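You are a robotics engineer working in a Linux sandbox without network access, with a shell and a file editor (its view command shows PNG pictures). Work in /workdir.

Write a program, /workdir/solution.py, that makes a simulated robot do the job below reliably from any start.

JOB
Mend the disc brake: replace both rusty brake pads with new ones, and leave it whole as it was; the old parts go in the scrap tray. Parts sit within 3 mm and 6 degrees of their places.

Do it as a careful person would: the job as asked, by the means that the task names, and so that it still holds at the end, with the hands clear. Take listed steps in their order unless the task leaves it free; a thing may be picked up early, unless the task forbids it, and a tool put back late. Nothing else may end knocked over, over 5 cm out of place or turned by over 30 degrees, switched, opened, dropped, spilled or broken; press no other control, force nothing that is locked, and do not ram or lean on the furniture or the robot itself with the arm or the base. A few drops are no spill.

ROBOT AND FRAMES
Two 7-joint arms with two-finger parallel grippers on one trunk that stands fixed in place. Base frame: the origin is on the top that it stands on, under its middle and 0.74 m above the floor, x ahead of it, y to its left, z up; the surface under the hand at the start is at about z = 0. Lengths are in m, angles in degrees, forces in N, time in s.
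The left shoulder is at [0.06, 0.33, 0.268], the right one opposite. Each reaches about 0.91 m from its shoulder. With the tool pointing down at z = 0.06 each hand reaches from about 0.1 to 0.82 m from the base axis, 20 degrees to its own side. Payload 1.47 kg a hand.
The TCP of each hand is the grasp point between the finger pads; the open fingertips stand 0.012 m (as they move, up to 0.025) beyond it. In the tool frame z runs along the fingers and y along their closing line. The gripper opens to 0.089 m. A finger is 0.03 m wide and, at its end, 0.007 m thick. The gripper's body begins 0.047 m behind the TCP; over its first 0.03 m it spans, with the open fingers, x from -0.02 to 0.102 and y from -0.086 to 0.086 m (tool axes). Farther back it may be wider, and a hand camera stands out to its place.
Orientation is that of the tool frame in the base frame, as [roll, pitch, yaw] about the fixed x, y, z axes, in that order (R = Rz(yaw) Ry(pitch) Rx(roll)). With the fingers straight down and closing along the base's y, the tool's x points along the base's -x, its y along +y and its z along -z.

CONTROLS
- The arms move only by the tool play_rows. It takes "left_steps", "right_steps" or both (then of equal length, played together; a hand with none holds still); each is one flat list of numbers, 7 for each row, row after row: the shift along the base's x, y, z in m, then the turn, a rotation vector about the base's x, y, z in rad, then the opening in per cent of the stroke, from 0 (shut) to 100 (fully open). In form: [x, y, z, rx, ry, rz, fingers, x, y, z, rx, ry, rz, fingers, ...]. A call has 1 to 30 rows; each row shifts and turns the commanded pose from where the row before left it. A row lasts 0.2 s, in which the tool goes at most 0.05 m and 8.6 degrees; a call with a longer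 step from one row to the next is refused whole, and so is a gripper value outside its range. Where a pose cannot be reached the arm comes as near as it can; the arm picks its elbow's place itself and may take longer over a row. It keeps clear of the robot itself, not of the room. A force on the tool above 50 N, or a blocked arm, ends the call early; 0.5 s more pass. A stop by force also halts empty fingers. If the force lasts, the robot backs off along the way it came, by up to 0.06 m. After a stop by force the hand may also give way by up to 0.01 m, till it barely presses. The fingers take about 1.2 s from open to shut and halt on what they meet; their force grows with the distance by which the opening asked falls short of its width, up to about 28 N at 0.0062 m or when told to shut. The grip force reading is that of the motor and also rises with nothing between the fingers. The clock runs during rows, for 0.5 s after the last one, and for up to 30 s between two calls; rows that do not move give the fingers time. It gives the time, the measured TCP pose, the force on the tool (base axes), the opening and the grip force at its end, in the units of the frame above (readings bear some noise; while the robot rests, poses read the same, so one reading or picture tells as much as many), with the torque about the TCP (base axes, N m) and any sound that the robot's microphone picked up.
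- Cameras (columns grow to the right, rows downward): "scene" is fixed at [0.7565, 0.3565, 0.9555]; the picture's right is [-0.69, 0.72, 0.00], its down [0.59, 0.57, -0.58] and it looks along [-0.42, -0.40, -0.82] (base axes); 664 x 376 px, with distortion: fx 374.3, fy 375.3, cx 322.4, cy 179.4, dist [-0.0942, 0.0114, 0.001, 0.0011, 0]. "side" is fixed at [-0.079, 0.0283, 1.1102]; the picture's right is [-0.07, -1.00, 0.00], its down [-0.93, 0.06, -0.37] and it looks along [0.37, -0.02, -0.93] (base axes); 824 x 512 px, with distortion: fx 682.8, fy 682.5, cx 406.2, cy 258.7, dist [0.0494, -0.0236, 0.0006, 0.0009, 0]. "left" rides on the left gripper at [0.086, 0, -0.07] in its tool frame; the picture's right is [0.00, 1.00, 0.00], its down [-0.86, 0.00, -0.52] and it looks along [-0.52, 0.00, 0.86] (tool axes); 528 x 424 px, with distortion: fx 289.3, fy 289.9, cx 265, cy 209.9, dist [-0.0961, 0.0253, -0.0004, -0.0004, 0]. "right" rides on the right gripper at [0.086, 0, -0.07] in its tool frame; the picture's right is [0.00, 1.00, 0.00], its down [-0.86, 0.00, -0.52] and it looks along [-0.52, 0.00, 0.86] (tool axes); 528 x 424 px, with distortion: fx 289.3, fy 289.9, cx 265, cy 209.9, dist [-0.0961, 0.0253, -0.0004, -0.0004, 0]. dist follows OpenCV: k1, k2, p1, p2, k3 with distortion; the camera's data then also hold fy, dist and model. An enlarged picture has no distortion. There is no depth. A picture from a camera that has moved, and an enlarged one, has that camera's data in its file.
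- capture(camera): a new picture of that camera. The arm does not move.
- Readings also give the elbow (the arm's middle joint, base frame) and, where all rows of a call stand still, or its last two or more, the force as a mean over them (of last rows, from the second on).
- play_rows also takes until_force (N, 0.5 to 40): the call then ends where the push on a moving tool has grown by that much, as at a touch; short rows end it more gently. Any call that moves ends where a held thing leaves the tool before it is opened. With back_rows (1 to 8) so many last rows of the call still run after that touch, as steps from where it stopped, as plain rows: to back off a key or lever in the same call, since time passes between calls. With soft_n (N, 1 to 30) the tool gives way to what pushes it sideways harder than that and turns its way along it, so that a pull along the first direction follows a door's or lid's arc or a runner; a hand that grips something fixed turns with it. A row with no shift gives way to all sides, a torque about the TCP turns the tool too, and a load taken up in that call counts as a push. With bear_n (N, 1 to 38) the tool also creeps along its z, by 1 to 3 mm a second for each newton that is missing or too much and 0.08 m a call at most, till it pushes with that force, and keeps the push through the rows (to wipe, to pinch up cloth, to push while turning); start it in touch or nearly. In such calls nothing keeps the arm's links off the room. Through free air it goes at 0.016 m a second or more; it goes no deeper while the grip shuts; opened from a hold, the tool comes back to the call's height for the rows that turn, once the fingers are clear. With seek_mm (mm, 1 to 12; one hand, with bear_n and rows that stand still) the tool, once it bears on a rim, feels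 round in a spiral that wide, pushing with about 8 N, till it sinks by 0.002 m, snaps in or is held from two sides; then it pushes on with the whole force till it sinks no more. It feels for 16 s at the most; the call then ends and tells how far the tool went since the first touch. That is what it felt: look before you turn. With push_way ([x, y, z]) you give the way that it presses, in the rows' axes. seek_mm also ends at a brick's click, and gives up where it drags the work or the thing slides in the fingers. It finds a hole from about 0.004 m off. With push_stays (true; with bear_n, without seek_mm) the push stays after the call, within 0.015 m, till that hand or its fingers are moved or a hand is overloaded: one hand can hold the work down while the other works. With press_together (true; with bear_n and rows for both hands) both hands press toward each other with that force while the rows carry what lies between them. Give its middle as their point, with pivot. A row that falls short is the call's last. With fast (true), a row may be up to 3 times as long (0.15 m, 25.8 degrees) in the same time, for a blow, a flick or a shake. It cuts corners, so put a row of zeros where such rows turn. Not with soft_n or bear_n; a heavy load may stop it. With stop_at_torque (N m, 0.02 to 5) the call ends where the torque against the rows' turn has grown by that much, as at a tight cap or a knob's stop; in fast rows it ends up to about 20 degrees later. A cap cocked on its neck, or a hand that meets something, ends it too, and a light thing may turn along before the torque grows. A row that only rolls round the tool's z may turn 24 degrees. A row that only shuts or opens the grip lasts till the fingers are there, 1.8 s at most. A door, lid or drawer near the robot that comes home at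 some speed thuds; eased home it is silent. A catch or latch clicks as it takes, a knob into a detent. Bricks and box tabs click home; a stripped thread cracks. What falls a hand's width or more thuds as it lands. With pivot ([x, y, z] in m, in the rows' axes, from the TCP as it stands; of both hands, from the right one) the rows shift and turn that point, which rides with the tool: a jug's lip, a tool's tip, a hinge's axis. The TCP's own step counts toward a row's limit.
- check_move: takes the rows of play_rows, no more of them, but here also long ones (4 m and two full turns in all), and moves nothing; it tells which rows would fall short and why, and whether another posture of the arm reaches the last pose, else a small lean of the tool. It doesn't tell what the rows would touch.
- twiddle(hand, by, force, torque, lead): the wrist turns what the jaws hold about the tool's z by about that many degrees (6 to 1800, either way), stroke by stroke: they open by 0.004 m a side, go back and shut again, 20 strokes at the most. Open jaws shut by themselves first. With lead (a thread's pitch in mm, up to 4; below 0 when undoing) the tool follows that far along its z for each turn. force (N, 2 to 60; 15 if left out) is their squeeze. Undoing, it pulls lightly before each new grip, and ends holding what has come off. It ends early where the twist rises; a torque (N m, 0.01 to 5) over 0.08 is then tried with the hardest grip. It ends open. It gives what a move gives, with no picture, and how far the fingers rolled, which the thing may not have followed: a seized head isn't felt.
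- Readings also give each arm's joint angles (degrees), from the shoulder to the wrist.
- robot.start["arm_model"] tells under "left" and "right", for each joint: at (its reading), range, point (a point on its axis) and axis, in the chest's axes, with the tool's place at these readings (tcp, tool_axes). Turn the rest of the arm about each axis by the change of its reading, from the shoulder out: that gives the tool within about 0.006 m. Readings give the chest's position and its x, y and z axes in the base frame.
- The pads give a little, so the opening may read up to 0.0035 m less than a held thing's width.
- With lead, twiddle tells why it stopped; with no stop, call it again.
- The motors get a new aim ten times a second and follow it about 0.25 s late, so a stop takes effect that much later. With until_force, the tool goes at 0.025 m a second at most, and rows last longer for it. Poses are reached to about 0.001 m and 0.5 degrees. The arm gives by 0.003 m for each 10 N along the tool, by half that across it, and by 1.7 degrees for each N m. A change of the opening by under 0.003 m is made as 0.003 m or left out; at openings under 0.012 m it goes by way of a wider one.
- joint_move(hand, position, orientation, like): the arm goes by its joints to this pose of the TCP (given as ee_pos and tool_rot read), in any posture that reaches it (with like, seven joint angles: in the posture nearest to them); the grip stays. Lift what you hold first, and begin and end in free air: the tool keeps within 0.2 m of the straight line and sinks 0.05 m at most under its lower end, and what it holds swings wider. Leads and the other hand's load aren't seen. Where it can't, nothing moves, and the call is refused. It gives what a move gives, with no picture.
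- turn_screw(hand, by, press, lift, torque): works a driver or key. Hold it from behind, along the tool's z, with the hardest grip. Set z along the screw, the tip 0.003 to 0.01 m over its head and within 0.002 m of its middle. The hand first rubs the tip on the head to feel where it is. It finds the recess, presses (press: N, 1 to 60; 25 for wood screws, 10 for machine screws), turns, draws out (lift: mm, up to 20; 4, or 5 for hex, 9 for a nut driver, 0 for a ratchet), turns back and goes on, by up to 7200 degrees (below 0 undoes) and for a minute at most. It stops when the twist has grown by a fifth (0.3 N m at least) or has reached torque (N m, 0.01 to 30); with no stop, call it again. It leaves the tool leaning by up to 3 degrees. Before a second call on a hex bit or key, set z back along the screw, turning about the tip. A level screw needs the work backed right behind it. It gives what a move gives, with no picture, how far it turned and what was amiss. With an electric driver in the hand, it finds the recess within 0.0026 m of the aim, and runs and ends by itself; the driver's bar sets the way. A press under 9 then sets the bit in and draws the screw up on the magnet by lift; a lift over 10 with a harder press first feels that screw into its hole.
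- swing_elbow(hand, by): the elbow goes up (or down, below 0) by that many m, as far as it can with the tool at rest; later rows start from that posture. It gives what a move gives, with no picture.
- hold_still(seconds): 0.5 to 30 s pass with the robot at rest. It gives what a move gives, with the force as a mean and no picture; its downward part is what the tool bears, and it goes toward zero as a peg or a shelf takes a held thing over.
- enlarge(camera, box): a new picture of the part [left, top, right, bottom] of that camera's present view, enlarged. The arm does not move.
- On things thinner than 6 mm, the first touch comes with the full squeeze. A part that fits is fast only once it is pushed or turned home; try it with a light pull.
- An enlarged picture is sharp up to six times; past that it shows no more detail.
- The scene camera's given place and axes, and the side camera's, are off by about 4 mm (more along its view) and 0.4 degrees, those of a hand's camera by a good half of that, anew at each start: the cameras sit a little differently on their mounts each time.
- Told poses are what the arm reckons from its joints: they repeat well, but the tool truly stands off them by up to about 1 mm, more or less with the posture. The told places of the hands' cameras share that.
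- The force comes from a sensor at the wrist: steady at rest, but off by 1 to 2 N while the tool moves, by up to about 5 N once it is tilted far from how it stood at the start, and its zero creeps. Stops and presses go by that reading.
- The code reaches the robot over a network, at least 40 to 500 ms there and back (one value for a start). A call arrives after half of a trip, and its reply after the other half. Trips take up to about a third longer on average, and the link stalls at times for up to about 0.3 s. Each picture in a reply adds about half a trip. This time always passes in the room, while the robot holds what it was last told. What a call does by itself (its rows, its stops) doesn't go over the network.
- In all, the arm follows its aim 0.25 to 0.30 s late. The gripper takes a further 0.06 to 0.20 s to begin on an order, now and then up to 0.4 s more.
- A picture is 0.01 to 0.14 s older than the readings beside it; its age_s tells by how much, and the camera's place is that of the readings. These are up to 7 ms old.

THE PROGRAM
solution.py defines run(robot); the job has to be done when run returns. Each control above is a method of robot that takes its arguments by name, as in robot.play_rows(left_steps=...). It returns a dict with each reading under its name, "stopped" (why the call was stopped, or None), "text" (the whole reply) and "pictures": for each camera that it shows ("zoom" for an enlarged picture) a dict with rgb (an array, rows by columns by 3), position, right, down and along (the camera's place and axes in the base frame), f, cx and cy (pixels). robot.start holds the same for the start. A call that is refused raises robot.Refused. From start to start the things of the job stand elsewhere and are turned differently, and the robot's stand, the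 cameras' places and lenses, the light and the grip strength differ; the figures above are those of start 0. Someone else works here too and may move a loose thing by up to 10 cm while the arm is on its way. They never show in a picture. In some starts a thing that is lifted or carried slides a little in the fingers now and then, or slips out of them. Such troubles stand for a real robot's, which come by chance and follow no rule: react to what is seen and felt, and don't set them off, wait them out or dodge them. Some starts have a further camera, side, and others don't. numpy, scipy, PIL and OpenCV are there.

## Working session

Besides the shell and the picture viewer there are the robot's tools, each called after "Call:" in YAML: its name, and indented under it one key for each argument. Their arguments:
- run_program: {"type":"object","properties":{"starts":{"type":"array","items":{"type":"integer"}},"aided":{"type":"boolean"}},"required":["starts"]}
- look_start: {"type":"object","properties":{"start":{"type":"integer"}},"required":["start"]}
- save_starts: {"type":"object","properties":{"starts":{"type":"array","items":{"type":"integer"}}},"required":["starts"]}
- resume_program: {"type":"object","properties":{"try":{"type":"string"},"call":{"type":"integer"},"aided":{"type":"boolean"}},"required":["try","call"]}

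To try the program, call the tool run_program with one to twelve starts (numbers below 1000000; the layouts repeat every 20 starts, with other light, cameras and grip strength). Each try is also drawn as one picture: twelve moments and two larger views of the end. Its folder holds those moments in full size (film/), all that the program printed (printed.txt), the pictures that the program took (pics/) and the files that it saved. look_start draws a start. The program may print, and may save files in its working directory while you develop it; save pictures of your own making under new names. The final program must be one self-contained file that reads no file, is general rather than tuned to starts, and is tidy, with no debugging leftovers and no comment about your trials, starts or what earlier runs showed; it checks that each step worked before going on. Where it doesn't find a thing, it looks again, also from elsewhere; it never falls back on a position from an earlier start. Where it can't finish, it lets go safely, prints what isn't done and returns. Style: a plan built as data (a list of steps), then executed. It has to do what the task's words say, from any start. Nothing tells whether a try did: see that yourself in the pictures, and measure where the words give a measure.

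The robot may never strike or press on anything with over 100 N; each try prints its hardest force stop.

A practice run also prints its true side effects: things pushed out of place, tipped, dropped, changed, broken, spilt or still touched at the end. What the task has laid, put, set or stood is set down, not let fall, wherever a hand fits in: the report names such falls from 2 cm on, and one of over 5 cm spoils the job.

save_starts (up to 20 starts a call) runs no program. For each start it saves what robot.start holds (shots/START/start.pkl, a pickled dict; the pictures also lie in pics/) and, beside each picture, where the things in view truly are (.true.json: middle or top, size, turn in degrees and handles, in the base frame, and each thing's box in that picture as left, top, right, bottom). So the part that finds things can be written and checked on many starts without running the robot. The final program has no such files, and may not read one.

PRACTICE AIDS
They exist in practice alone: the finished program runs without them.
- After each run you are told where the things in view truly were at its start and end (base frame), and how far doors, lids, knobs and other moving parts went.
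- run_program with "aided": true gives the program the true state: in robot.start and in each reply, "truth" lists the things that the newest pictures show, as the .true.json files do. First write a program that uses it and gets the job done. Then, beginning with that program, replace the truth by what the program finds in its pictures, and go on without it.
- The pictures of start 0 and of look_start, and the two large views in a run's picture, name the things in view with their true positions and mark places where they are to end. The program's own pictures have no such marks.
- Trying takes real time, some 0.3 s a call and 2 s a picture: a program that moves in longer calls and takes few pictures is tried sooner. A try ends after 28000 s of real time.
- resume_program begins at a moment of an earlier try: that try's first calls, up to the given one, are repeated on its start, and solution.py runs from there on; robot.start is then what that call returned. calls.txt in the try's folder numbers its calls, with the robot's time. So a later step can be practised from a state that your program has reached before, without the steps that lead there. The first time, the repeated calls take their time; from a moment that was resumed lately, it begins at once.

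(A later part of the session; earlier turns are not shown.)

```bash
cd /workdir && cat src/40_hands.py
```

```text
# ---------------------------------------------------------------- the hands

WRIST = (0, 0, -0.247)
LOWEST_PASSAGE = 0.135
APPROACH = pose((0, 0, -0.04))


def hand_points(opening):
    """Points over the fingers, the gripper's body, its camera and the wrist, in the tool's frame."""
    inner, tip, across = opening / 2, fingertips(opening), np.linspace(-0.015, 0.015, 5)
    rounds = [np.insert(circle(0.05, 12), 2, z, 1) for z in np.arange(-0.09, -0.3, -0.03)]
    return np.concatenate([
        grid([-0.011, 0, 0.011], np.outer([-1, 1], inner + np.array([0, 0.0035, 0.007])), [tip]),
        grid(across, np.outer([-1, 1], inner + np.array([0, 0.004, 0.008])), [tip - 0.005, tip - 0.014]),
        grid(across, [-inner - 0.012, inner + 0.012], [tip - 0.025]),
        grid([-0.015, 0.015], [-inner - 0.025, inner + 0.025], [tip - 0.045]),
        grid([-0.02, 0.02], np.linspace(-1, 1, 7) * (0.05 + 0.4 * opening), [-0.047, -0.07]),
        grid([0.05, 0.075, 0.102], [-0.025, 0, 0.025], [-0.047, -0.07, -0.1]), *rounds])


def way_between(start, end, stride, spin=None, sweep=8):
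    """The tool's poses along a straight way, on which it turns about the vertical by `spin` degrees."""
    spin = wrap(tool_yaw(end) - tool_yaw(start)) if spin is None else spin
    lean = Rotation.from_matrix((inv(pose(yaw=spin) @ start) @ end)[:3, :3]).as_rotvec()
    count = 1 + int(max(gap_between(start, end) / stride, (abs(spin) + np.degrees(np.linalg.norm(lean))) / sweep))
    turn, shift = shifted(start, *-start[:3, 3]), (end - start)[:3, 3]
    return [pose(start[:3, 3] + shift * part, spin * part) @ turn @ twist((0, 0, 0, *lean * part))
            for part in np.linspace(0, 1, count + 1)]


def rows_along(way):
    return [(*(after - before)[:3, 3], *Rotation.from_matrix((after @ inv(before))[:3, :3]).as_rotvec())
            for before, after in zip(way, way[1:])]


class Trouble(Exception):
    """A step did not work out; it may be tried again."""


@dataclass
class Load:
    """The part that a hand holds, its grip on it, and where the part sits in the tool's frame."""
    part: Part
    grip: Grip
    placement: np.ndarray


class Hand:
    """One arm with its gripper and its camera."""

    def __init__(self, robot, side, seen):
        self.robot, self.side, self.seen = robot, side, seen
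        self.outward = 1 if side == "left" else -1
        self.readings = robot.start
        self.shoulder = np.add(robot.start["chest position"], robot.start["arm_model"][side]["point"][0])
        self.opening = 100
        self.load, self.lost_at = None, None
        self.lens, self.shift, self.gain = None, np.zeros(3), np.ones(3)
        self.rest = tool_at((0.28, 0.46 * self.outward, 0.42), 50 * self.outward, 10)
        self.lookouts = [tool_at((x, y * self.outward, z), yaw * self.outward, pitch) for x, y, z, yaw, pitch in (
            (0.32, 0.22, 0.4, 0, 20), (0.36, 0.36, 0.36, 20, 20), (0.33, 0.04, 0.36, 0, 15),
            (0.36, 0.25, 0.36, 90, 20), (0.3, 0.2, 0.36, 0, 35), (0.5, 0.2, 0.38, 0, 20),
            (0.5, -0.05, 0.38, 0, 20), (0.3, -0.12, 0.36, 0, 20))]

    @property
    def tool(self):
        roll, pitch, yaw = self.readings[f"{self.side}_tool_rot"]
        return pose(self.readings[f"{self.side}_ee_pos"], yaw, pitch, roll)

    @property
    def width(self):
        return self.readings[f"{self.side}_gripper_width"]

    @property
    def force(self):
        return np.array(self.readings[f"{self.side}_force"], float)

    @property
    def held(self):
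        return self.tool @ self.load.placement

    def holding_at(self, placement):
        """The tool's pose that brings the load to a placement."""
        return placement @ inv(self.load.placement)

    def points(self):
        """Points over the hand and its load, in the tool's frame."""
        load = [carry(self.load.placement, self.load.part.points)] if self.load else []
        return np.concatenate([hand_points(self.width), *load])

    # -- moving

    def steps(self, rows):
        return {f"{self.side}_steps": [float(value) for row in rows for value in (*row, self.opening)]}

    def play(self, rows, **options):
        """Plays the rows and tells whether they all ran. Raises Trouble if the load got lost."""
        for first in range(0, len(rows), 30):
            before = self.tool
            self.readings = self.robot.play_rows(**self.steps(rows[first:first + 30]), **options)
            stopped = self.readings["stopped"]
            if self.load and stopped:
                self.readings = self.robot.hold_still(seconds=0.5)
            if self.load and self.width < 0.6 * self.load.grip.width:
                log("LOST", self.load.part.name, par(self.held), stopped)  #DBG
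                part, last = self.load.part, (self.tool if stopped else before) @ self.load.placement
                self.load, self.lost_at = None, carry(last, part.points.mean(0))
                raise Trouble(f"{part.name} slipped out of the fingers")
            if stopped:
                return False
        return True

    def rows_to(self, target, stride, spin=None):
        return rows_along(way_between(self.tool, target, stride, spin))

    def move(self, target, stride=0.04, spin=None):
        """Goes to a pose along a way that should be free."""
        if not self.play(self.rows_to(target, stride, spin)):
            raise Trouble(f"the {self.side} arm was stopped: {self.readings['stopped']}")
        if gap_between(self.tool, target) > 0.015 or angle_between(self.tool, target) > 5:
            log("short", par(target), par(self.tool), self.readings[f"{self.side}_joint angles"])  #DBG
            raise Trouble(f"the {self.side} arm fell short of its aim")

    def settle(self, target):
        """Goes to a nearby pose and takes up what is left over."""
        for _ in range(3):
            self.move(target, 0.02)
            if gap_between(self.tool, target) < 0.0005 and angle_between(self.tool, target) < 0.3:
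                return

    def feel(self, target, force, stride=0.005):
        """Goes slowly to a pose; False if a touch ended the move before."""
        return self.play(self.rows_to(target, stride), until_force=force)

    def bearing(self, tool):
        return heading(carry(tool, WRIST) - self.shoulder)

    def wound(self, tool, least=-5):
        """How far the last joint stands from its one end, in degrees, with the tool at a pose."""
        return wrap(self.outward * (tool_yaw(tool) - self.bearing(tool)), least)

    def route(self, target):
        """The legs, as (pose, spin), up, across and down to a pose: no higher than need be, and turning the way
        that the wrist allows."""
        winding = self.wound(target) - self.wound(self.tool, self.readings[f"{self.side}_joint angles"][6])
        spin = self.bearing(target) - self.bearing(self.tool) + self.outward * winding
        if gap_between(self.tool, target) < 0.03 and angle_between(self.tool, target) + abs(spin) < 20:
            return [(target, spin)]
        floor = LOWEST_PASSAGE if BRAKE in self.seen else 0.23
        for height in np.arange(0.165, 0.37, 0.02):
            start, end = (shifted(tool, z=max(0, height - tool[2, 3])) for tool in (self.tool, target))
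            points = np.concatenate([carry(tool, self.points()) for tool in way_between(start, end, 0.015, spin)])
            if points[:, 2].min() > floor and clearance(self.seen, points) > 0.02:
                break
        rise, sink = gap_between(self.tool, start) > 0.003, gap_between(end, target) > 0.003
        return [(start, 0)] * int(rise) + [(end, spin)] + [(target, 0)] * int(sink)

    def travel(self, target):
        for tool, spin in self.route(target):
            self.move(tool, spin=spin)

    def reaches(self, target):
        way = [self.tool]
        for tool, spin in self.route(target):
            way += way_between(way[-1], tool, 0.1, spin, 30)[1:]
        return "every row is in reach" in self.robot.check_move(**self.steps(rows_along(way)[:30]))["text"]

    # -- gripping

    def open(self, width=STROKE):
        self.load, self.opening = None, 100 * min(1, width / STROKE)
        self.play([np.zeros(6)])

    def let_go(self):
        """Opens the fingers a little and rises clear."""
        self.open(self.load.grip.width + self.load.grip.play)
        self.move(shifted(self.tool, z=0.045), 0.015)

    def pick(self, part, placement, grip):
        """Feels its way round a part from nearby and grips it."""
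        target, opening = placement @ grip.tool, min(STROKE, grip.width + grip.play)
        self.open(opening)
        self.settle(target @ APPROACH)
        if not self.feel(target @ pose((0, 0, grip.deeper)), 5, 0.003):
            log("touched", par(inv(target) @ self.tool))  #DBG
            if (inv(target) @ self.tool)[2, 3] < -0.002 - grip.deeper / 2:
                self.move(target @ APPROACH, 0.01)
                raise Trouble(f"the fingers met something on their way to {part.name}")
            self.move(self.tool @ pose((0, 0, fingertips(opening) - fingertips(grip.width) - 0.0007)))
        elif not grip.deeper:
            self.settle(target)
        self.open(0)
        if abs(self.width - grip.width) > 0.003:
            log("gripped width", self.width)  #DBG
            self.open(max(grip.width, self.width) + grip.play)
            self.move(target @ APPROACH, 0.01)
            raise Trouble(f"the fingers did not get hold of {part.name}")
        self.load, self.lost_at = Load(part, grip, inv(self.tool) @ placement), None

    # -- looking

    def picture(self, point=None, zoom=1):
        if zoom == 1:
            return self.robot.capture(camera=self.side)["pictures"][self.side]
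        half = self.lens.size / zoom / 2
        middle = np.clip(self.lens.project(carry(inv(self.tool), point)), half, self.lens.size - half)
        box = [int(value) for value in (*(middle - half), *(middle + half))]
        return self.robot.enlarge(camera=self.side, box=box)["pictures"]["zoom"]

    def look(self, point=None, zoom=1):
        return View(self.picture(point, zoom), self.shift, self.gain)

    def calibrate(self):
        """Learns the camera's shift from its own open fingers and its colour cast from the grey bench."""
        self.open()
        pictures = []
        for lookout in self.lookouts:
            self.travel(lookout)
            pictures.append(self.picture())
            self.shift, support = camera_shift(pictures[-2:])
            log("calibration", self.side, self.shift * 1e3, support)  #DBG
            if support > 0.8:
                grey = np.median(pictures[0]["rgb"][:250].reshape(-1, 3), 0)
                self.lens, self.gain = View(on_tool(pictures[0])), grey.mean() / grey
                return
        raise Trouble(f"the {self.side} camera does not show its own fingers clearly")

    def overhead(self, point, aside=0.0):
        """The tool's pose, high above everything, with its camera over a point or `aside` of it."""
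        yaw = heading(np.subtract(point, self.shoulder)) + 40 * self.outward
        return pose((point[0], point[1], 0), yaw) @ tool_at((0.05, aside, 0.31), pitch=22)

    def sightings(self, thing, first=(), count=2):
        """Likely places of a thing, from one lookout after another."""
        for lookout in chain(first, self.lookouts):
            if self.reaches(lookout):
                self.travel(lookout)
                yield from thing.find(self.look(), lookout[:3, 3], 0.4, 0.18, 2 * count)[:count]

    def locate(self, thing):
        """Brings the hand to its close look at a thing; returns the thing's placement and that view."""
        for place in chain([self.seen[thing]] if thing in self.seen else [], self.sightings(thing)):
            for _ in range(3):
                vantage = pose(place[:3, 3] * [1, 1, 0], heading(place[:3, 0])) @ thing.vantage
                while clearance(self.seen, carry(vantage, self.points())) < 0.015 and vantage[2, 3] < 0.35:
                    vantage = shifted(vantage, z=0.02)
                self.travel(vantage)
                view = self.look(carry(place, thing.aim), thing.zoom)
                found = thing.find(view, place[:3, 3], 0.15)
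                if not found:
                    break
                before, place = place, found[0]
                self.seen[thing] = place
                if gap_between(before, place) < 0.02 and angle_between(before, place) < 15:
                    return place, view
        raise Trouble(f"{thing.name} was not found")

    def find_fallen(self, part, wanted):
        """Looks for a part wherever it may have fallen, till two views agree on a placement that is wanted."""
        tried = []
        for glimpse in self.sightings(part.glimpse, [] if self.lost_at is None else [self.overhead(self.lost_at)], 20):
            spot = carry(glimpse, part.glimpse.pattern.anchor)
            vantages = [self.overhead(spot, aside) for aside in (-0.06, 0.06)]
            if any(np.linalg.norm(spot - other) < part.reach for other in tried) or not all(map(self.reaches, vantages)):
                continue
            tried.append(spot)
            views = []
            for vantage in vantages:
                self.travel(vantage)
                views.append(self.look(spot, part.zoom))
            for placement, score in part.pattern.search(views, part.turns, part.heights, spot, 1.7 * part.reach, 20):
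                log("   fallen", part.name, par(placement), round(score, 2))  #DBG
                if score < part.enough:
                    break
                if wanted(placement):
                    return placement, views[-1]
        raise Trouble(f"{part.name} was not found")
```

```bash
cd /workdir && cat src/50_steps.py
```

```text
# ---------------------------------------------------------------- the job

PIN_SEATS = {"right": pose((-0.0645, -0.028, 0.1495)), "left": pose((-0.0645, 0.028, 0.1495))}
PAD_SEATS = {"near": pose((-0.0228, 0, 0.096)), "far": pose((0.0228, 0, 0.096), yaw=180)}
BEHIND_PIN = tool_at((-0.0155, 0, 0.015))
PIN_FORCE, PIN_ROCK, PIN_PRESS = 13, 18, 34
PIN_HALF_OUT, PIN_BINDS, PIN_FREE = 0.028, 0.044, 0.056
OPEN_SPOTS = grid([0.2, 0.16, 0.24], [0, -0.06, 0.06, -0.12, 0.12], [0])
SWING_ROOM = grid(*[np.linspace(-0.12, 0.12, 13)] * 2, [0.0, 0.04, 0.08, 0.12])
TRAY_FLOOR = grid(np.linspace(-0.095, 0.095, 30), np.linspace(-0.052, 0.052, 16), [0.012])
GIVE_ALONG, GIVE_ACROSS = 0.0005, 0.00015


def shows_lining(pad, eye):
    return carry(inv(pad), eye)[0] > 0


def stands_out(pin, seat):
    return -(inv(seat) @ pin)[0, 3]


def lies_within(holder, placement, point, half_x, half_y):
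    return np.all(np.abs(carry(inv(holder) @ placement, point)[:2]) < (half_x, half_y))


def same_pad(first, second):
    return np.linalg.norm(carry(first, (0, 0, TAB_MIDDLE)) - carry(second, (0, 0, TAB_MIDDLE))) < 0.012


class Job:
    """The hands, what they have seen, and the steps that they can do."""

    def __init__(self, robot):
        self.seen = {}
        self.left, self.right = Hand(robot, "left", self.seen), Hand(robot, "right", self.seen)
        self.brake_for = {}
        self.empty_slots = list(PAD_SEATS)
        self.failed_grips = []

    # -- looking

    def look_round(self, hand, *things):
        hand.calibrate()
        view = hand.look()
        for thing in things:
            found = thing.find(view, (0.36, 0.2 * hand.outward), 0.36, slack=0.18)
            if found:
                self.seen[thing] = found[0]
        if BRAKE in self.seen:
            self.seen[TABS] = self.seen[BRAKE]

    def measure_brake(self, hand):
        """Fits the caliper in this hand's own close view, so that the arm's errors cancel out."""
        rough, view = hand.locate(BRAKE)
        guesses = [rough @ pose((0, y, 0), yaw) for y, yaw in product((0, 0.007, -0.007), (0, 4, -4, 8, -8))]
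        brake, support = best_fit(CALIPER_EDGES, view, guesses, (0.005, 0.005, 0.003, 0.2, 0.2, 3))
        log("brake", hand.side, par(brake), support)  #DBG
        if support < 0.6:
            raise Trouble("the caliper is not seen clearly")
        self.seen[BRAKE] = self.seen[TABS] = self.brake_for[hand] = brake
        return brake, view

    def look_at_hole(self, hand, side):
        """The pin's seat, and how far the pin stands out beyond it; None if there is no pin."""
        brake, view = self.measure_brake(hand)
        seat, outs = brake @ PIN_SEATS[side], np.arange(-0.002, 0.07, 0.002)
        head = grid(np.linspace(0.002, 0.022, 6), [-0.003, 0.003], [0.002])
        shares = np.array([share(view, brass, carry(seat, head - (out, 0, 0))) for out in outs])
        if shares.max() < 0.6:
            return seat, None
        rough = outs[shares > 0.97 * shares.max()].mean()
        pin, support = best_fit(HEAD_EDGES, view, [seat @ pose((x - rough, 0, 0)) for x in (0, 0.004, -0.004)],
                                (0.003, 0.0007, 0.0003, 0, 0, 0), 0.7)
        log("pin in hole", rough, par(inv(seat) @ pin), support)  #DBG
        return seat, stands_out(pin, seat)

    def look_in_dish(self, hand):
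        """The dish and the pins that lie in it."""
        dish, _ = hand.locate(DISH)
        view = hand.look(dish[:3, 3], 1.6)
        pins = [fit(HEAD_EDGES, [view], pin, (0.003, 0.003, 0.0003, 0, 0, 1), (0.003, 0.002, 0.001))[0]
                for pin in LYING_PIN.find(view, dish[:3, 3], 0.09)]
        log("in dish", [par(inv(dish) @ pin) for pin in pins])  #DBG
        return dish, [pin for pin in pins if lies_within(dish, pin, PIN_LOOK.anchor, 0.073, 0.043)]

    @staticmethod
    def measure_pin(hand):
        """Finds where the pin sits in the fingers."""
        view = hand.look(carry(hand.held, (0.04, 0, 0)), 2.2)
        guesses = [hand.held @ pose((x, 0, z), pitch=pitch)
                   for pitch, x, z in product((0, 10, -10), (0, 0.004, -0.004), (0, -0.004, 0.004, -0.008))]
        pin, support = best_fit(GRIPPED_HEAD_EDGES, view, guesses, (0.004, 0.0003, 0.004, 0, 4, 0.3), 0.85)
        log("pin in hand", par(inv(hand.held) @ pin), par(pin), support)  #DBG
        if support > 0.6:
            hand.load.placement = inv(hand.tool) @ pin

    @staticmethod
    def measure_pad(hand):
        """Finds where the pad sits in the fingers; it may have slid in them or swung about the grip."""
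        pattern, cue = hand.load.part.pattern, GREEN if hand.load.part is NEW_PAD else RUST_ON_YELLOW
        view = hand.look(carry(hand.held, (0, 0, 0.05)), 1.3)
        grip, looks = hand.tool @ pose((0, 0, GRIP_DEPTH)), pattern.looks([view], hand.held[:3, 3])
        slides = grid(np.arange(-0.012, 0.013, 0.003), [0], np.arange(-0.009, 0.025, 0.003)) @ grip[:3, :3].T
        guesses = []
        for swing in range(-45, 46, 5):
            swung = grip @ pose(pitch=swing) @ inv(grip) @ hand.held
            scores = pattern.scores(looks, swung, slides) - 3 * np.linalg.norm(slides, axis=1) - 0.002 * abs(swing)
            guesses.append((scores.max(), shifted(swung, *slides[scores.argmax()])))
        guesses = [hand.held] + [guess for _, guess in sorted(guesses, key=lambda entry: -entry[0])]
        model = pad_edges(cue, shows_lining(hand.held, view.origin), held=True)
        pad, support = best_fit(model, view, guesses, (0.005, 0.002, 0.005, 1, 5, 2), 0.82)
        log("pad in hand", par(inv(hand.held) @ pad), par(pad), "tool", par(inv(pad) @ hand.tool), support)  #DBG
        if support < 0.45:
            raise Trouble("the pad in the fingers is not seen clearly")
        hand.load.placement = inv(hand.tool) @ pad

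    # -- checks

    def pin_is_loose(self, hand, side):
        _, out = self.look_at_hole(hand, side)
        return out is None or out > PIN_HALF_OUT - 0.01

    def pin_is_in(self, hand, side, within):
        _, out = self.look_at_hole(hand, side)
        return out is not None and out < within

    def dish_holds(self, hand, count):
        return len(self.look_in_dish(hand)[1]) >= count

    def tray_holds(self, hand, count):
        hand.open()
        tray, view = hand.locate(TRAY)
        covered = 1 - share(view, yellow, carry(tray, TRAY_FLOOR))
        log("tray covered", covered)  #DBG
        return covered > 0.18 * count

    def brake_holds(self, hand, count):
        brake, view = self.measure_brake(hand)
        self.empty_slots = []
        for place, seat in PAD_SEATS.items():
            pad, support = fit(pad_edges(GREEN, lowest=0.07), [view], brake @ seat, (0.0003, 0.001, 0.003, 1, 0.2, 0.5))
            there = share(view, green, carry(brake @ seat, TAB_ROOT))
            log("pad seated", place, par(inv(brake @ seat) @ pad), support, there)  #DBG
            if there < 0.6 or support < 0.5 or gap_between(pad, brake @ seat) > 0.003:
                self.empty_slots.append(place)
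        return len(PAD_SEATS) - len(self.empty_slots) >= count

    # -- fallen parts

    def room_for(self, tool, grip):
        """How clear the opened hand stays, on its last way to a pose, of the bench and of what stands on it."""
        points = hand_points(grip.width + grip.play)
        tips = points[:, 2] > fingertips(grip.width + grip.play) - 0.006
        way = carry(tool, np.concatenate([points[~tips], carry(APPROACH, points)]))
        tips = carry(tool, points[tips]) + (0, 0, 0.002)
        return min(clearance(self.seen, way, [TABS]) - 0.003, way[:, 2].min(),
                   clearance(self.seen, tips, [TABS]), tips[:, 2].min())

    def choose_grip(self, hand, part, placement):
        """The plainest grip for which there is room and reach."""
        def drawbacks(grip):
            tool = placement @ grip.tool
            lean = np.degrees(np.arccos(np.clip(-tool[2, 2], -1, 1)))
            outreach = carry(tool, (0.1, 0, -0.07))[0] - tool[0, 3]
            return (lean + 60 * grip.makeshift + 50 * outreach + 100 * self.failed_grips.count(grip)
                    + 40 * (not 8 < hand.wound(tool) < 352) - 40000 * min(0, self.room_for(tool, grip)))

        for grip in sorted(part.grips, key=drawbacks)[:8]:
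            if self.room_for(placement @ grip.tool, grip) > -0.003 and hand.reaches(placement @ grip.tool):
                log("grip", part.grips.index(grip), grip.width, grip.makeshift, par(placement @ grip.tool), self.room_for(placement @ grip.tool, grip))  #DBG
                return grip
        raise Trouble(f"{part.name} lies where the fingers cannot get at it")

    def retrieve(self, hand, part, wanted):
        """Picks up a fallen part; one that lies awkwardly is first shifted into the open."""
        for _ in range(3):
            placement, view = hand.find_fallen(part, wanted)
            if part is PIN:
                placement = pose(placement[:3, 3], heading(placement[:3, 0]), -np.degrees(np.arcsin(placement[2, 0])))
            elif shows_lining(placement, view.origin) == (share(view, part.pattern.layers[0][0], carry(placement, PAD_BACK)) > 0.5):
                placement = placement @ pose(yaw=180)
            hand.lost_at = carry(placement, part.points.mean(0))
            grip = self.choose_grip(hand, part, placement)
            self.failed_grips.append(grip)
            ready = placement @ grip.tool @ APPROACH
            above = shifted(ready, z=max(0.02, 0.17 - ready[2, 3]))
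            hand.open(grip.width + grip.play)
            hand.travel(above)
            if not hand.feel(ready, 6):
                hand.move(above)
                raise Trouble(f"the hand met something on its way to {part.name}")
            hand.pick(part, placement, grip)
            hand.move(ready, 0.004)
            self.failed_grips.clear()
            if not grip.makeshift:
                return hand.move(above, 0.006)
            self.set_down(hand)
        raise Trouble(f"{part.name} could not be gripped as the job needs")

    def retrieve_pad(self, hand, part, wanted):
        """Picks up a fallen pad by its tab, and leans the hand so that the pad's weight swings it in line."""
        self.retrieve(hand, part, wanted)
        side = np.sign(hand.load.placement[0, 3]) if abs(hand.load.placement[0, 3]) > 0.05 else 0
        upright = tool_at(hand.tool[:3, 3], tool_yaw(hand.tool))
        upright = shifted(upright, z=max(0, (0.33 if clearance(self.seen, carry(upright, SWING_ROOM)) < 0 else 0.2) - upright[2, 3]))
        hand.move(shifted(hand.tool, z=upright[2, 3] - hand.tool[2, 3]), 0.01)
        hand.move(upright @ pose(pitch=30 * side))
        hand.play([np.zeros(6)] * 10)
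        hand.move(upright)
        if side:
            turned = carry(inv(hand.load.placement), (0, 0, -0.1))[0] * side > 0
            hand.load.placement = inv(tab_grip(0, turned).tool @ pose((0, 0, -0.006)))

    def set_down(self, hand):
        """Puts the load on the bench, as it hangs, where there is most room."""
        part, middle = hand.load.part, carry(hand.held, hand.load.part.points.mean(0))
        middle[2] = carry(hand.held, part.points)[:, 2].min()
        moves = [pose(spot, yaw) @ pose(-middle) for spot in OPEN_SPOTS for yaw in range(0, 360, 45)]
        points = np.concatenate([carry(hand.tool, hand.points()), carry(hand.held @ part.grips[0].tool, hand_points(0.03))]
                                if part is PIN else [carry(hand.tool, hand.points())])
        for move in sorted(moves, key=lambda move: -min(0.06, clearance(self.seen, carry(move, points)))):
            if 20 < hand.wound(move @ hand.tool) < 340 and hand.reaches(move @ hand.tool):
                over = shifted(move @ hand.tool, z=0.03)
                hand.travel(over)
                hand.feel(shifted(over, z=-0.05), 3, 0.003)
                hand.lost_at = carry(move, middle)
                return hand.let_go()
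        raise Trouble(f"there is no room to set {part.name} down")

    def retrieve_pin(self, hand, stray_only):
        def wanted(pin):
            return not (stray_only and lies_within(self.seen[DISH], pin, PIN_LOOK.anchor, 0.073, 0.043))

        self.retrieve(hand, PIN, wanted)

    # -- pins

    @staticmethod
    def work_pin(hand, seat, goal):
        """Slides the held pin along its hole till it stands out by `goal` or stalls.

        The pin can bind harder than the fingers hold it, so it is rocked under a bounded force,
        while the hand gives way to what pushes it sideways.
        """
        way = np.sign(stands_out(hand.held, seat) - goal) * seat[:3, 0]
        goal_point, roll, progress = carry(seat, (-goal, 0, 0)), 0, [0.0]

        def stroke(advance, new_roll):
            across = hand.force - (hand.force @ way) * way
            axis = pose(hand.held[:3, 3], heading(seat[:3, 0]))
            rocked = axis @ pose(roll=new_roll - roll) @ inv(axis) @ hand.tool
            hand.play(hand.rows_to(shifted(rocked, *(advance * way + GIVE_ACROSS * across)), 0.003))

        for _ in range(60):
            before = hand.held[:3, 3]
            remaining = (goal_point - before) @ way
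            if remaining < 0.0003 or len(progress) > 5 and sum(progress[-3:]) < 0.0005:
                break
            new_roll = -PIN_ROCK if roll > 0 else PIN_ROCK
            preload = 0.7 * GIVE_ALONG * (PIN_FORCE + hand.force @ way)
            stroke(min(min(progress[-1], remaining) + preload, 0.006), new_roll)
            roll = new_roll
            progress.append((hand.held[:3, 3] - before) @ way)
        log("worked", len(progress), "out", round(stands_out(hand.held, seat), 4), "mm/stroke", (np.array(progress) * 1e3).round(1)[2::3], hand.force)  #DBG
        stroke(0.7 * GIVE_ALONG * hand.force @ way, 0)

    @staticmethod
    def grip_pin_in_hole(hand, seat, out):
        pin = seat @ pose((-out, 0, 0))
        hand.move(shifted(pin @ DEEP_PIN_GRIP.tool, z=0.09))
        hand.pick(PIN, pin, DEEP_PIN_GRIP)

    def loosen_pin(self, hand, side):
        seat, out = self.look_at_hole(hand, side)
        if out is not None:
            self.grip_pin_in_hole(hand, seat, out)
            self.work_pin(hand, seat, PIN_HALF_OUT)
            hand.let_go()

    def draw_pin(self, hand, side):
        seat, out = self.look_at_hole(hand, side)
        if out is None:
            return self.retrieve_pin(hand, stray_only=True)
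        self.grip_pin_in_hole(hand, seat, out)
        if out < PIN_BINDS:
            self.work_pin(hand, seat, PIN_FREE)
        if not hand.feel(shifted(hand.tool, *seat[:3, 0] * (stands_out(hand.held, seat) - 0.115)), 12):
            hand.let_go()
            raise Trouble("the pin does not come out")
        self.measure_pin(hand)

    def lay_pin(self, hand):
        dish, pins = self.look_in_dish(hand)
        lanes = [dish @ pose((-0.047, y, 0)) @ LYING_PIN.stance for y in (-0.0175, 0.0175)]
        lane = max(lanes, key=lambda lane: min((gap_between(lane, pin) for pin in pins), default=0))
        hand.move(hand.holding_at(shifted(lane, z=0.04)))
        self.measure_pin(hand)
        hand.settle(hand.holding_at(shifted(lane, z=0.02)))
        hand.feel(hand.holding_at(shifted(lane, z=-0.004)), 3, 0.003)
        log("laid at", par(inv(lane) @ hand.held))  #DBG
        hand.let_go()

    def fetch_pin(self, hand):
        pins = self.look_in_dish(hand)[1] if hand.lost_at is None else []
        pins = [pin for pin in pins if self.room_for(pin @ DISH_PIN_GRIP.tool, DISH_PIN_GRIP) > 0.001]
        if not pins:
            return self.retrieve_pin(hand, stray_only=False)
        hand.lost_at = pins[0][:3, 3]
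        hand.travel(pins[0] @ DISH_PIN_GRIP.tool @ APPROACH)
        hand.pick(PIN, pins[0], DISH_PIN_GRIP)
        hand.move(shifted(hand.tool, z=0.04), 0.01)

    def enter_pin(self, hand, side):
        seat = self.brake_for[hand] @ PIN_SEATS[side]

        def standing_out(distance, y=0.0, z=0.0):
            return hand.holding_at(seat @ pose((-distance, y, z)))

        at_face = PIN_LENGTH - HEAD_LENGTH
        hand.travel(standing_out(at_face + 0.03))
        for y, z in ((0, 0), (0, 0.002), (0, -0.002), (0.002, 0), (-0.002, 0), (0, 0.004), (0, -0.004)):
            self.measure_pin(hand)
            hand.settle(standing_out(at_face + 0.006, y, z))
            hand.feel(standing_out(at_face - 0.009, y, z), 4, 0.003)
            log("entered", y, z, stands_out(hand.held, seat), hand.force)  #DBG
            if stands_out(hand.held, seat) < at_face - 0.005:
                break
            hand.move(standing_out(at_face + 0.03))
        else:
            raise Trouble("the pin does not find its hole")
        hand.feel(standing_out(PIN_BINDS), 8)
        self.work_pin(hand, seat, PIN_HALF_OUT)
        hand.let_go()

    def press_pin(self, hand, side):
        """Pushes the pin home with the side of the shut fingers."""
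        seat, out = self.look_at_hole(hand, side)
        if out is None:
            raise Trouble("the pin is not in its hole")
        ready = seat @ pose((-out - 0.008, 0, 0)) @ BEHIND_PIN
        hand.open(0)
        hand.move(shifted(ready, z=0.05))
        hand.settle(ready)
        hand.feel(seat @ pose((PIN_PRESS * GIVE_ALONG, 0, 0)) @ BEHIND_PIN, PIN_PRESS, 0.002)
        log("pressed", par(inv(seat @ BEHIND_PIN) @ hand.tool), hand.force)  #DBG
        hand.play(hand.rows_to(ready, 0.01))
        hand.move(shifted(ready, z=0.05))

    # -- pads

    def pull_pad(self, hand, place):
        brake, view = self.measure_brake(hand)
        pad = brake @ PAD_SEATS[place]
        log("rusty there", share(view, rusty, carry(pad, TAB_ROOT)))  #DBG
        if share(view, rusty, carry(pad, TAB_ROOT)) < 0.3:
            return self.retrieve_pad(hand, RUSTY_PAD, lambda found: not (
                place == "near" and same_pad(found, brake @ PAD_SEATS["far"])
                or lies_within(self.seen[TRAY], found, (0, 0, 0.04), 0.105, 0.06)))
        grip = tab_grip(-35, shows_lining(pad, view.origin))
        hand.travel(shifted(pad @ grip.tool @ APPROACH, z=0.03))
        hand.pick(RUSTY_PAD, pad, grip)
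        hand.move(shifted(pad @ grip.tool, z=0.04), 0.006)
        hand.move(shifted(pad @ grip.tool, z=0.09), 0.012)

    def lay_pad(self, hand, foot_x):
        tray, _ = hand.locate(TRAY)
        self.measure_pad(hand)
        foot = tray @ pose((foot_x, 0, FLOOR + 0.008))
        reach = carry(pose(pitch=25) @ TOOL_DOWN, (0, 0, GRIP_DEPTH) - hand.load.placement[:3, 3])
        first_tilt, radius = np.degrees(np.arctan2(reach[0], reach[2])), np.linalg.norm(reach)

        def leaning(tilt):
            grip = carry(pose(pitch=tilt), (0, 0, radius))
            return foot @ tool_at(grip, pitch=25) @ pose((0, 0, -GRIP_DEPTH))

        hand.move(shifted(leaning(first_tilt), z=0.05))
        for tilt in np.linspace(first_tilt, 83, 2 + int(abs(83 - first_tilt) / 15)):
            if not hand.feel(leaning(tilt), 14):
                break
        log("laid", first_tilt, radius, par(hand.tool), hand.force)  #DBG
        hand.let_go()

    def fetch_pad(self, hand):
        brake, _ = self.measure_brake(hand)
        if hand.lost_at is not None:
            others = [brake @ seat for place, seat in PAD_SEATS.items() if place not in self.empty_slots]
            return self.retrieve_pad(hand, NEW_PAD, lambda found: not any(
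                same_pad(found, other) for other in (*others, self.seen[RACKED_PAD])))
        rough, view = hand.locate(RACKED_PAD)
        lining = share(view, green, carry(rough, PAD_BACK)) < 0.5
        pad, support = fit(pad_edges(GREEN, lowest=0.045), [view], rough, (0.003, 0.003, 0.002, 0.5, 1, 2),
                           (0.004, 0.002, 0.001))
        log("racked pad", lining, par(pad), support)  #DBG
        pad = pad @ pose(yaw=180 * lining)
        self.seen[RACK] = pad @ pose((RACK_PITCH / 2, 0, -0.01))
        grip = tab_grip(-20, lining if len(self.empty_slots) == 2 else "far" in self.empty_slots)
        hand.travel(pad @ grip.tool @ APPROACH)
        hand.pick(NEW_PAD, pad, grip)
        self.seen[RACKED_PAD] = RACKED_PAD.faced(pad @ pose((RACK_PITCH, 0, 0)))
        hand.move(shifted(hand.tool, z=0.04), 0.006)

    def seat_pad(self, hand):
        place = min(self.empty_slots, key=lambda place: abs(wrap(tool_yaw(hand.holding_at(PAD_SEATS[place])))))
        seat = self.brake_for[hand] @ PAD_SEATS[place]
        top = CALIPER_TOP - seat[2, 3]

        def raised(height, inward=0.0):
            return hand.holding_at(seat @ pose((inward, 0, height)))

        hand.travel(raised(top + 0.03))
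        for inward in (0, -0.001, 0.001):
            self.measure_pad(hand)
            hand.settle(raised(top + 0.005, 0.002))
            if hand.feel(raised(top - 0.01, 0.002), 6):
                hand.settle(raised(top - 0.01, inward))
                hand.feel(raised(-0.004, inward), 8)
            log("pad down", par(inv(seat) @ hand.held), hand.force)  #DBG
            if (inv(seat) @ hand.held)[2, 3] < 0.003:
                break
            hand.move(raised(top + 0.03), 0.01)
        else:
            raise Trouble("the pad does not go down into its slot")
        hand.let_go()

    def stand_back(self, hand):
        hand.travel(hand.rest)
```

```bash
cd /workdir && cat src/60_plan.py dbg.py build.py dev.py tr.py; ls runs
```

```text
# ---------------------------------------------------------------- the plan

@dataclass
class Step:
    """One item of the plan. `take`, `do` and `check` are each a method of Job followed by its arguments.

    `take` is skipped while the hand still holds the part; the step counts as done once `check` says so.
    """
    what: str
    hand: str
    do: tuple
    take: tuple = ()
    check: tuple = ()


PLAN = [
    Step("look round on the left", "left", (Job.look_round, RACKED_PAD)),
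    Step("clear the left hand", "left", (Job.stand_back,)),
    Step("look round on the right", "right", (Job.look_round, BRAKE, DISH, TRAY)),
    Step("loosen the right pin", "right", (Job.loosen_pin, "right"), check=(Job.pin_is_loose, "right")),
    Step("put the right pin in the dish", "right",
         take=(Job.draw_pin, "right"), do=(Job.lay_pin,), check=(Job.dish_holds, 1)),
    Step("loosen the left pin", "right", (Job.loosen_pin, "left"), check=(Job.pin_is_loose, "left")),
    Step("put the left pin in the dish", "right",
         take=(Job.draw_pin, "left"), do=(Job.lay_pin,), check=(Job.dish_holds, 2)),
    Step("scrap the near rusty pad", "right",
         take=(Job.pull_pad, "near"), do=(Job.lay_pad, -0.03), check=(Job.tray_holds, 1)),
    Step("scrap the far rusty pad", "right",
         take=(Job.pull_pad, "far"), do=(Job.lay_pad, -0.086), check=(Job.tray_holds, 2)),
    Step("clear the right hand", "right", (Job.stand_back,)),
    Step("fit the first new pad", "left", take=(Job.fetch_pad,), do=(Job.seat_pad,), check=(Job.brake_holds, 1)),
    Step("fit the second new pad", "left", take=(Job.fetch_pad,), do=(Job.seat_pad,), check=(Job.brake_holds, 2)),
    Step("clear the left hand", "left", (Job.stand_back,)),
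    Step("enter the left pin", "right",
         take=(Job.fetch_pin,), do=(Job.enter_pin, "left"), check=(Job.pin_is_in, "left", 0.06)),
    Step("press the left pin home", "right", (Job.press_pin, "left"), check=(Job.pin_is_in, "left", 0.001)),
    Step("enter the right pin", "right",
         take=(Job.fetch_pin,), do=(Job.enter_pin, "right"), check=(Job.pin_is_in, "right", 0.06)),
    Step("press the right pin home", "right", (Job.press_pin, "right"), check=(Job.pin_is_in, "right", 0.001)),
    Step("clear the right hand", "right", (Job.stand_back,)),
]
ATTEMPTS = 5


def carry_out(job, step):
    """Tries a step till its check passes; False if it never does."""
    hand = getattr(job, step.hand)

    def call(method, *arguments):
        try:
            outcome = method(job, hand, *arguments)
            return outcome is None or outcome
        except (Trouble, hand.robot.Refused) as trouble:
            print(f"{step.what}: {trouble}")
            return False

    for _ in range(ATTEMPTS):
        mark(job, step)  #DBG
        worked = (hand.load or not step.take or call(*step.take)) and call(*step.do)
        if not hand.load and (call(*step.check) if step.check else worked):
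            return True
    return False


def run(robot):
    robot = Spy(robot)  #DBG
    job = Job(robot)
    first = restore(job)  #DBG
    for index, step in enumerate(PLAN):
        if index < first: continue  #DBG
        if not carry_out(job, step):
            print("Not done:", "; ".join(later.what for later in PLAN[index:]))
            return
    print("Done.")




import pickle as _pickle
np.set_printoptions(precision=4, suppress=True, linewidth=200)
def par(P):
    return np.r_[P[:3,3]*1000,Rotation.from_matrix(P[:3,:3]).as_euler('xyz',degrees=True)].round(1)
_state={'n':0,'t':0}
def log(*a): print(f"[{_state['n']} {_state['t']:.0f}s]",*a,flush=True)
class Spy:
    def __init__(s,r):
        s._r=r; s.start=dict(r.start); s.Refused=r.Refused
        if 'left_ee_pos' not in s.start: s.start.update(r.hold_still(seconds=0.5)); _state['extra']=1
        s.start.setdefault('arm_model',{'left':{'point':[[0.06,0.33,0]]},'right':{'point':[[0.06,-0.33,0]]}})
        s.last=s.start
    def __getattr__(s,name):
        f=getattr(s._r,name)
        def g(**kw):
            r=f(**kw); _state['n']+=1
            if 'clock' in r: s.last=r; _state['t']=r['clock']
            if r.get('stopped'): log('   STOP',r['stopped'][:110],[(r[h+'_ee_pos'],r[h+'_force'],r[h+'_gripper_width']) for h in('left','right') if h+'_steps' in kw])
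            if name in('capture','enlarge'):
                p=dict(list(r['pictures'].values())[0]); p['truth']=r.get('truth'); p['cam']=kw['camera']
                p['state']={k:v for k,v in s.last.items() if k not in('pictures','truth','text')}
                _pickle.dump(p,open('p%03d.pkl'%_state['n'],'wb'))
            return r
        return g
import base64 as _b64, io as _io
RESUME=None
def _things(): return {k:v for k,v in globals().items() if isinstance(v,(Thing,Part))}
def _dump(job):
    names={id(v):k for k,v in _things().items()}
    class P(_pickle.Pickler):
        def persistent_id(s,o):
            if id(o) in names and isinstance(o,(Thing,Part)): return names[id(o)]
            if o is job.left: return 'left'
            if o is job.right: return 'right'
            if o is job.seen: return 'seen'
            if isinstance(o,(Load,View,Grip)): return (type(o).__name__,{k:v for k,v in vars(o).items() if k!='rgb'})
    f=_io.BytesIO()
    P(f).dump(dict(seen=dict(job.seen),job=vars(job),hands=[{k:v for k,v in vars(h).items() if k not in('robot','readings','rest','lookouts')} for h in(job.left,job.right)]))
    return f.getvalue()
def mark(job,step):
    log('==',step.what)
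    _pickle.dump((_state['n'],[i for i,s in enumerate(PLAN) if s is step][0],_dump(job)),open('state%03d.pkl'%_state['n'],'wb'))
def restore(job):
    if RESUME is None: return 0
    n,index,blob=_pickle.loads(_b64.b64decode(RESUME)); _state['n']=n+_state.get('extra',0)
    class U(_pickle.Unpickler):
        def persistent_load(s,p):
            if isinstance(p,tuple):
                o=object.__new__(globals()[p[0]]); vars(o).update(p[1]); return o
            return getattr(job,p) if p in('left','right','seen') else globals()[p]
    d=U(_io.BytesIO(blob)).load()
    job.seen.update(d['seen']); vars(job).update(d['job'])
    for h,v in zip((job.left,job.right),d['hands']): vars(h).update(v)
    return index
_print=print
def print(*a,**k):
    with open('log.txt','a') as f: _print(*a,file=f)
    if not str(a[0]).startswith('['): _print(*a,**k)
import glob,sys,re,base64
s=''.join(open(f).read() for f in sorted(glob.glob('/workdir/src/*.py')))
if 'final' in sys.argv:
    s=''.join(l for l in s.splitlines(True) if '#DBG' not in l)
else:
    s+=open('/workdir/dbg.py').read()
    for a in sys.argv[1:]:
        s+='\n'+(open(a).read() if a.endswith('.py') else 'RESUME=%r\n'%base64.b64encode(open(a,'rb').read()))
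open('/workdir/solution.py','w').write(s)
compile(s,'solution.py','exec'); print(len(s.splitlines()),'lines')
import glob,pickle,json,sys
for f in sorted(glob.glob('/workdir/src/*.py')): exec(compile(open(f).read(),f,'exec'))
np.set_printoptions(precision=4,suppress=True,linewidth=170)
from mont import mont
def log(*a):
    if VERB: print(*a)
VERB=False
def load(f): return pickle.load(open(f,'rb'))
def draw(view,model,P,scale=2,reach=None,im=None,col=(0,255,255)):
    if im is None:
        im=cv2.resize(np.clip(view.rgb[:,:,::-1]*255,0,255).astype(np.uint8),None,fx=scale,fy=scale,interpolation=cv2.INTER_CUBIC)
    for e in model:
        w=e.placed(P); px=view.project(w.at[w.seen_from(view.origin)])
        for u in px: cv2.circle(im,tuple(int(round(x)) for x in (u+0.5)*scale-0.5),1,col,-1)
    return im
def par(P):
    return np.r_[P[:3,3]*1000,Rotation.from_matrix(P[:3,:3]).as_euler('xyz',degrees=True)].round(2)
def adjust(make,p0,data,iters=3,reach=0.001,reg=1e-3):
    """refine model parameters; data = list of (view, placement)"""
    p=np.array(p0,float)
    for it in range(iters):
        J=[];r=[]
        m0=make(p); ms=[make(p+1e-6*e) for e in np.eye(len(p))]
        for view,P in data:
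            for k,e in enumerate(m0):
                at,n,px,_=find_edges(view,e,P,reach)
                if not len(at): continue
                idx=[np.argmin(np.abs(e.at-a).sum(1)) for a in at]
                f=lambda m:np.sum((view.project(carry(P,m[k].at[idx]))-px)*n,1)
                r0=f(m0); r.append(r0); J.append(np.stack([(f(m)-r0)/1e-6 if len(m[k].at)==len(e.at) else 0*r0 for m in ms],1))
        J=np.vstack(J);r=np.concatenate(r); w=1/(1+r**2/1.0)**2
        p-=np.linalg.solve(J.T@(J*w[:,None])+np.eye(len(p))*reg*1e9,J.T@(w*r))
    return p,np.median(np.abs(r))
def truthB(s):
    th={}
    for f in glob.glob(f'/workdir/shots/{s%20}/pics/*.true.json'):
        for t in json.load(open(f))['things']: th.setdefault(t['name'],{})[tuple(t.get('centre',t.get('top')))]=t
    B=np.mean(list(th['rusty brake pad']),0)*[1,1,0]
    return B,th
def calib(s,h):
    names={'left':['surveyL','calL1'],'right':['surveyR','calR1','dish','tray']}[h]
    return camera_shift([load(f'/workdir/runs/008_start{s}/{n}.pkl') for n in names])[0]
def ortho(view,P,yr,zr,res=0.0002,x=0):
    ys=np.arange(yr[0],yr[1],res); zs=np.arange(zr[1],zr[0],-res)
    Y,Z=np.meshgrid(ys,zs); pts=carry(P,np.stack([0*Y+x,Y,Z],-1)); px=view.project(pts).astype(np.float32)
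    im=cv2.remap(np.clip(view.rgb[:,:,::-1]**0.7*255,0,255).astype(np.uint8),px[...,0],px[...,1],cv2.INTER_CUBIC)
    for y in np.arange(-0.2,0.2,0.01):
        u=int(round((y-yr[0])/res)); cv2.line(im,(u,0),(u,8),(255,0,0)); cv2.putText(im,'%d'%round(y*1000),(u-8,20),0,0.35,(255,0,0))
        w=int(round((zr[1]-y)/res)); cv2.line(im,(0,w),(8,w),(255,0,0)); cv2.putText(im,'%d'%round(y*1000),(10,w+3),0,0.35,(255,0,0))
    return im
def gain_of(p):
    m=np.median(p['rgb'][:250].reshape(-1,3),0); return m.mean()/m
_c={}
def V(s,n,run='008',h=None):
    h=h or ('left' if n in('surveyL','calL','calL1','rack') else 'right')
    if (s,h) not in _c: _c[s,h]=(calib(s,h),gain_of(load(f'/workdir/runs/008_start{s}/survey{h[0].upper()}.pkl')))
    return View(load(f'/workdir/runs/{run}_start{s}/{n}.pkl'),*_c[s,h])
import sys,glob,pickle
run=sys.argv[1]; names=sys.argv[2].split(',')
last=None
for f in sorted(glob.glob(f'runs/{run}/p*.pkl')):
    p=pickle.load(open(f,'rb')); t=p.get('truth') or []
    if isinstance(t,dict): t=t['things']
    row=[(x['name'][:14],[round(v,3) for v in x.get('centre',x.get('top'))],x.get('yaw'),x.get('tilt')) for x in t if any(n in x['name'] for n in names)]
    if row and row!=last: print(f[-8:-4],row); last=row
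002_start0
003_start0
004_start0
005_start0
006_start0
007_start0
008_start0
008_start1
008_start2
008_start3
008_start4
008_start5
008_start6
008_start7
008_start8
008_start9
009_start0
010_start1
011_start1
012_start1
013_start1
014_start1
015_start1
016_start1
017_start1
018_start0
018_start2
018_start3
018_start4
```

```bash
cd /workdir && python3 build.py && cp -r src src_v3
```

```text
1450 lines
```

Call:
run_program:
  starts: [0,3,4]
  aided: true

```text
start 0: the program ran to its end; ended at 648 s after 446 calls; force stops 0; side effects: none; picture: runs/019_start0/film.png
truly, at the start (base frame, m): new brake pad middle [0.278, 0.202, 0.067], turned -108.0 degrees; new brake pad middle [0.341, 0.181, 0.067], turned 72.0 degrees; retaining pin middle [0.378, -0.047, 0.15], turned -90.0 degrees; retaining pin middle [0.378, -0.103, 0.15], turned -90.0 degrees; rusty brake pad middle [0.372, -0.075, 0.153], turned -90.0 degrees; rusty brake pad middle [0.408, -0.075, 0.153], turned 90.0 degrees; scrap tray inside top [0.436, -0.372, 0.004], turned -95.0 degrees; pin dish middle [0.27, -0.34, 0.006], turned -90.0 degrees; scrap tray middle [0.436, -0.372, 0.023], turned -95.0 degrees; leaflet middle [0.61, 0.217, 0.133], turned -74.0 degrees
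truly, at the end (base frame, m): new brake pad middle [0.408, -0.075, 0.153], turned 90.0 degrees; new brake pad middle [0.372, -0.074, 0.153], turned -90.0 degrees; retaining pin middle [0.378, -0.047, 0.15], turned -90.0 degrees; retaining pin middle [0.378, -0.103, 0.15], turned -90.0 degrees; rusty brake pad middle [0.434, -0.397, 0.012], turned 176.0 degrees; rusty brake pad middle [0.439, -0.34, 0.026], turned -5.0 degrees; scrap tray inside top [0.436, -0.372, 0.004], turned -95.0 degrees; pin dish middle [0.27, -0.34, 0.006], turned -90.0 degrees; scrap tray middle [0.436, -0.372, 0.023], turned -95.0 degrees
enter the right pin: the fingers did not get hold of a pin
Done.

start 3: the program ran to its end; ended at 710 s after 471 calls; force stops 0; side effects: none; picture: runs/019_start3/film.png
truly, at the start (base frame, m): new brake pad middle [0.239, 0.283, 0.067], turned -97.0 degrees; new brake pad middle [0.305, 0.275, 0.067], turned 83.0 degrees; retaining pin middle [0.328, 0.053, 0.15], turned -90.0 degrees; retaining pin middle [0.328, -0.003, 0.15], turned -90.0 degrees; rusty brake pad middle [0.322, 0.025, 0.153], turned -90.0 degrees; rusty brake pad middle [0.358, 0.025, 0.153], turned 90.0 degrees; scrap tray inside top [0.418, -0.277, 0.004], turned -104.0 degrees; scrap tray middle [0.418, -0.277, 0.023], turned -104.0 degrees; pad holder middle [0.265, 0.28, 0.014], turned -97.0 degrees; pin dish middle [0.22, -0.24, 0.006], turned -90.0 degrees; leaflet middle [0.532, 0.385, 0.133], turned -69.0 degrees; brake fluid bottle middle [0.66, -0.295, 0.109], turned -98.0 degrees
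truly, at the end (base frame, m): new brake pad middle [0.358, 0.025, 0.153], turned 90.0 degrees; new brake pad middle [0.322, 0.025, 0.153], turned -90.0 degrees; retaining pin middle [0.328, 0.053, 0.15], turned -90.0 degrees; retaining pin middle [0.205, -0.246, 0.009], turned -176.0 degrees; rusty brake pad middle [0.411, -0.301, 0.012], turned 166.0 degrees; rusty brake pad middle [0.425, -0.243, 0.025], turned -14.0 degrees; scrap tray inside top [0.418, -0.277, 0.004], turned -104.0 degrees; pad holder middle [0.265, 0.28, 0.014], turned -97.0 degrees; pin dish middle [0.222, -0.24, 0.006], turned -91.0 degrees; scrap tray middle [0.418, -0.277, 0.023], turned -104.0 degrees; leaflet middle [0.532, 0.385, 0.133], turned -69.0 degrees
put the left pin in the dish: the right arm fell short of its aim
enter the left pin: the right arm fell short of its aim
enter the right pin: the right arm fell short of its aim
enter the right pin: a pin lies where the fingers cannot get at it
enter the right pin: a pin lies where the fingers cannot get at it
enter the right pin: a pin lies where the fingers cannot get at it
enter the right pin: the fingers did not get hold of a pin
Not done: enter the right pin; press the right pin home; clear the right hand

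start 4: the program ran to its end; ended at 596 s after 426 calls; force stops 0; side effects: none; picture: runs/019_start4/film.png
truly, at the start (base frame, m): new brake pad middle [0.361, 0.34, 0.067], turned -53.0 degrees; new brake pad middle [0.414, 0.38, 0.067], turned 127.0 degrees; retaining pin middle [0.378, 0.103, 0.15], turned -90.0 degrees; retaining pin middle [0.378, 0.047, 0.15], turned -90.0 degrees; rusty brake pad middle [0.372, 0.075, 0.153], turned -90.0 degrees; rusty brake pad middle [0.408, 0.075, 0.153], turned 90.0 degrees; scrap tray inside top [0.459, -0.257, 0.004], turned -85.0 degrees; brake fluid bottle middle [0.71, -0.245, 0.109], turned -98.0 degrees; pad holder middle [0.382, 0.356, 0.014], turned -53.0 degrees; scrap tray middle [0.459, -0.257, 0.023], turned -85.0 degrees; brake cleaner can middle [0.68, -0.395, 0.097], turned -76.0 degrees; leaflet middle [0.666, 0.417, 0.133], turned -85.0 degrees
truly, at the end (base frame, m): new brake pad middle [0.408, 0.075, 0.153], turned 90.0 degrees; new brake pad middle [0.372, 0.074, 0.153], turned -90.0 degrees; retaining pin middle [0.378, 0.047, 0.15], turned -90.0 degrees; retaining pin middle [0.378, 0.103, 0.15], turned -90.0 degrees; rusty brake pad middle [0.46, -0.282, 0.012], turned -175.0 degrees; rusty brake pad middle [0.455, -0.226, 0.026], turned 5.0 degrees; scrap tray inside top [0.459, -0.257, 0.004], turned -85.0 degrees; pad holder middle [0.382, 0.356, 0.014], turned -53.0 degrees
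Done.
```

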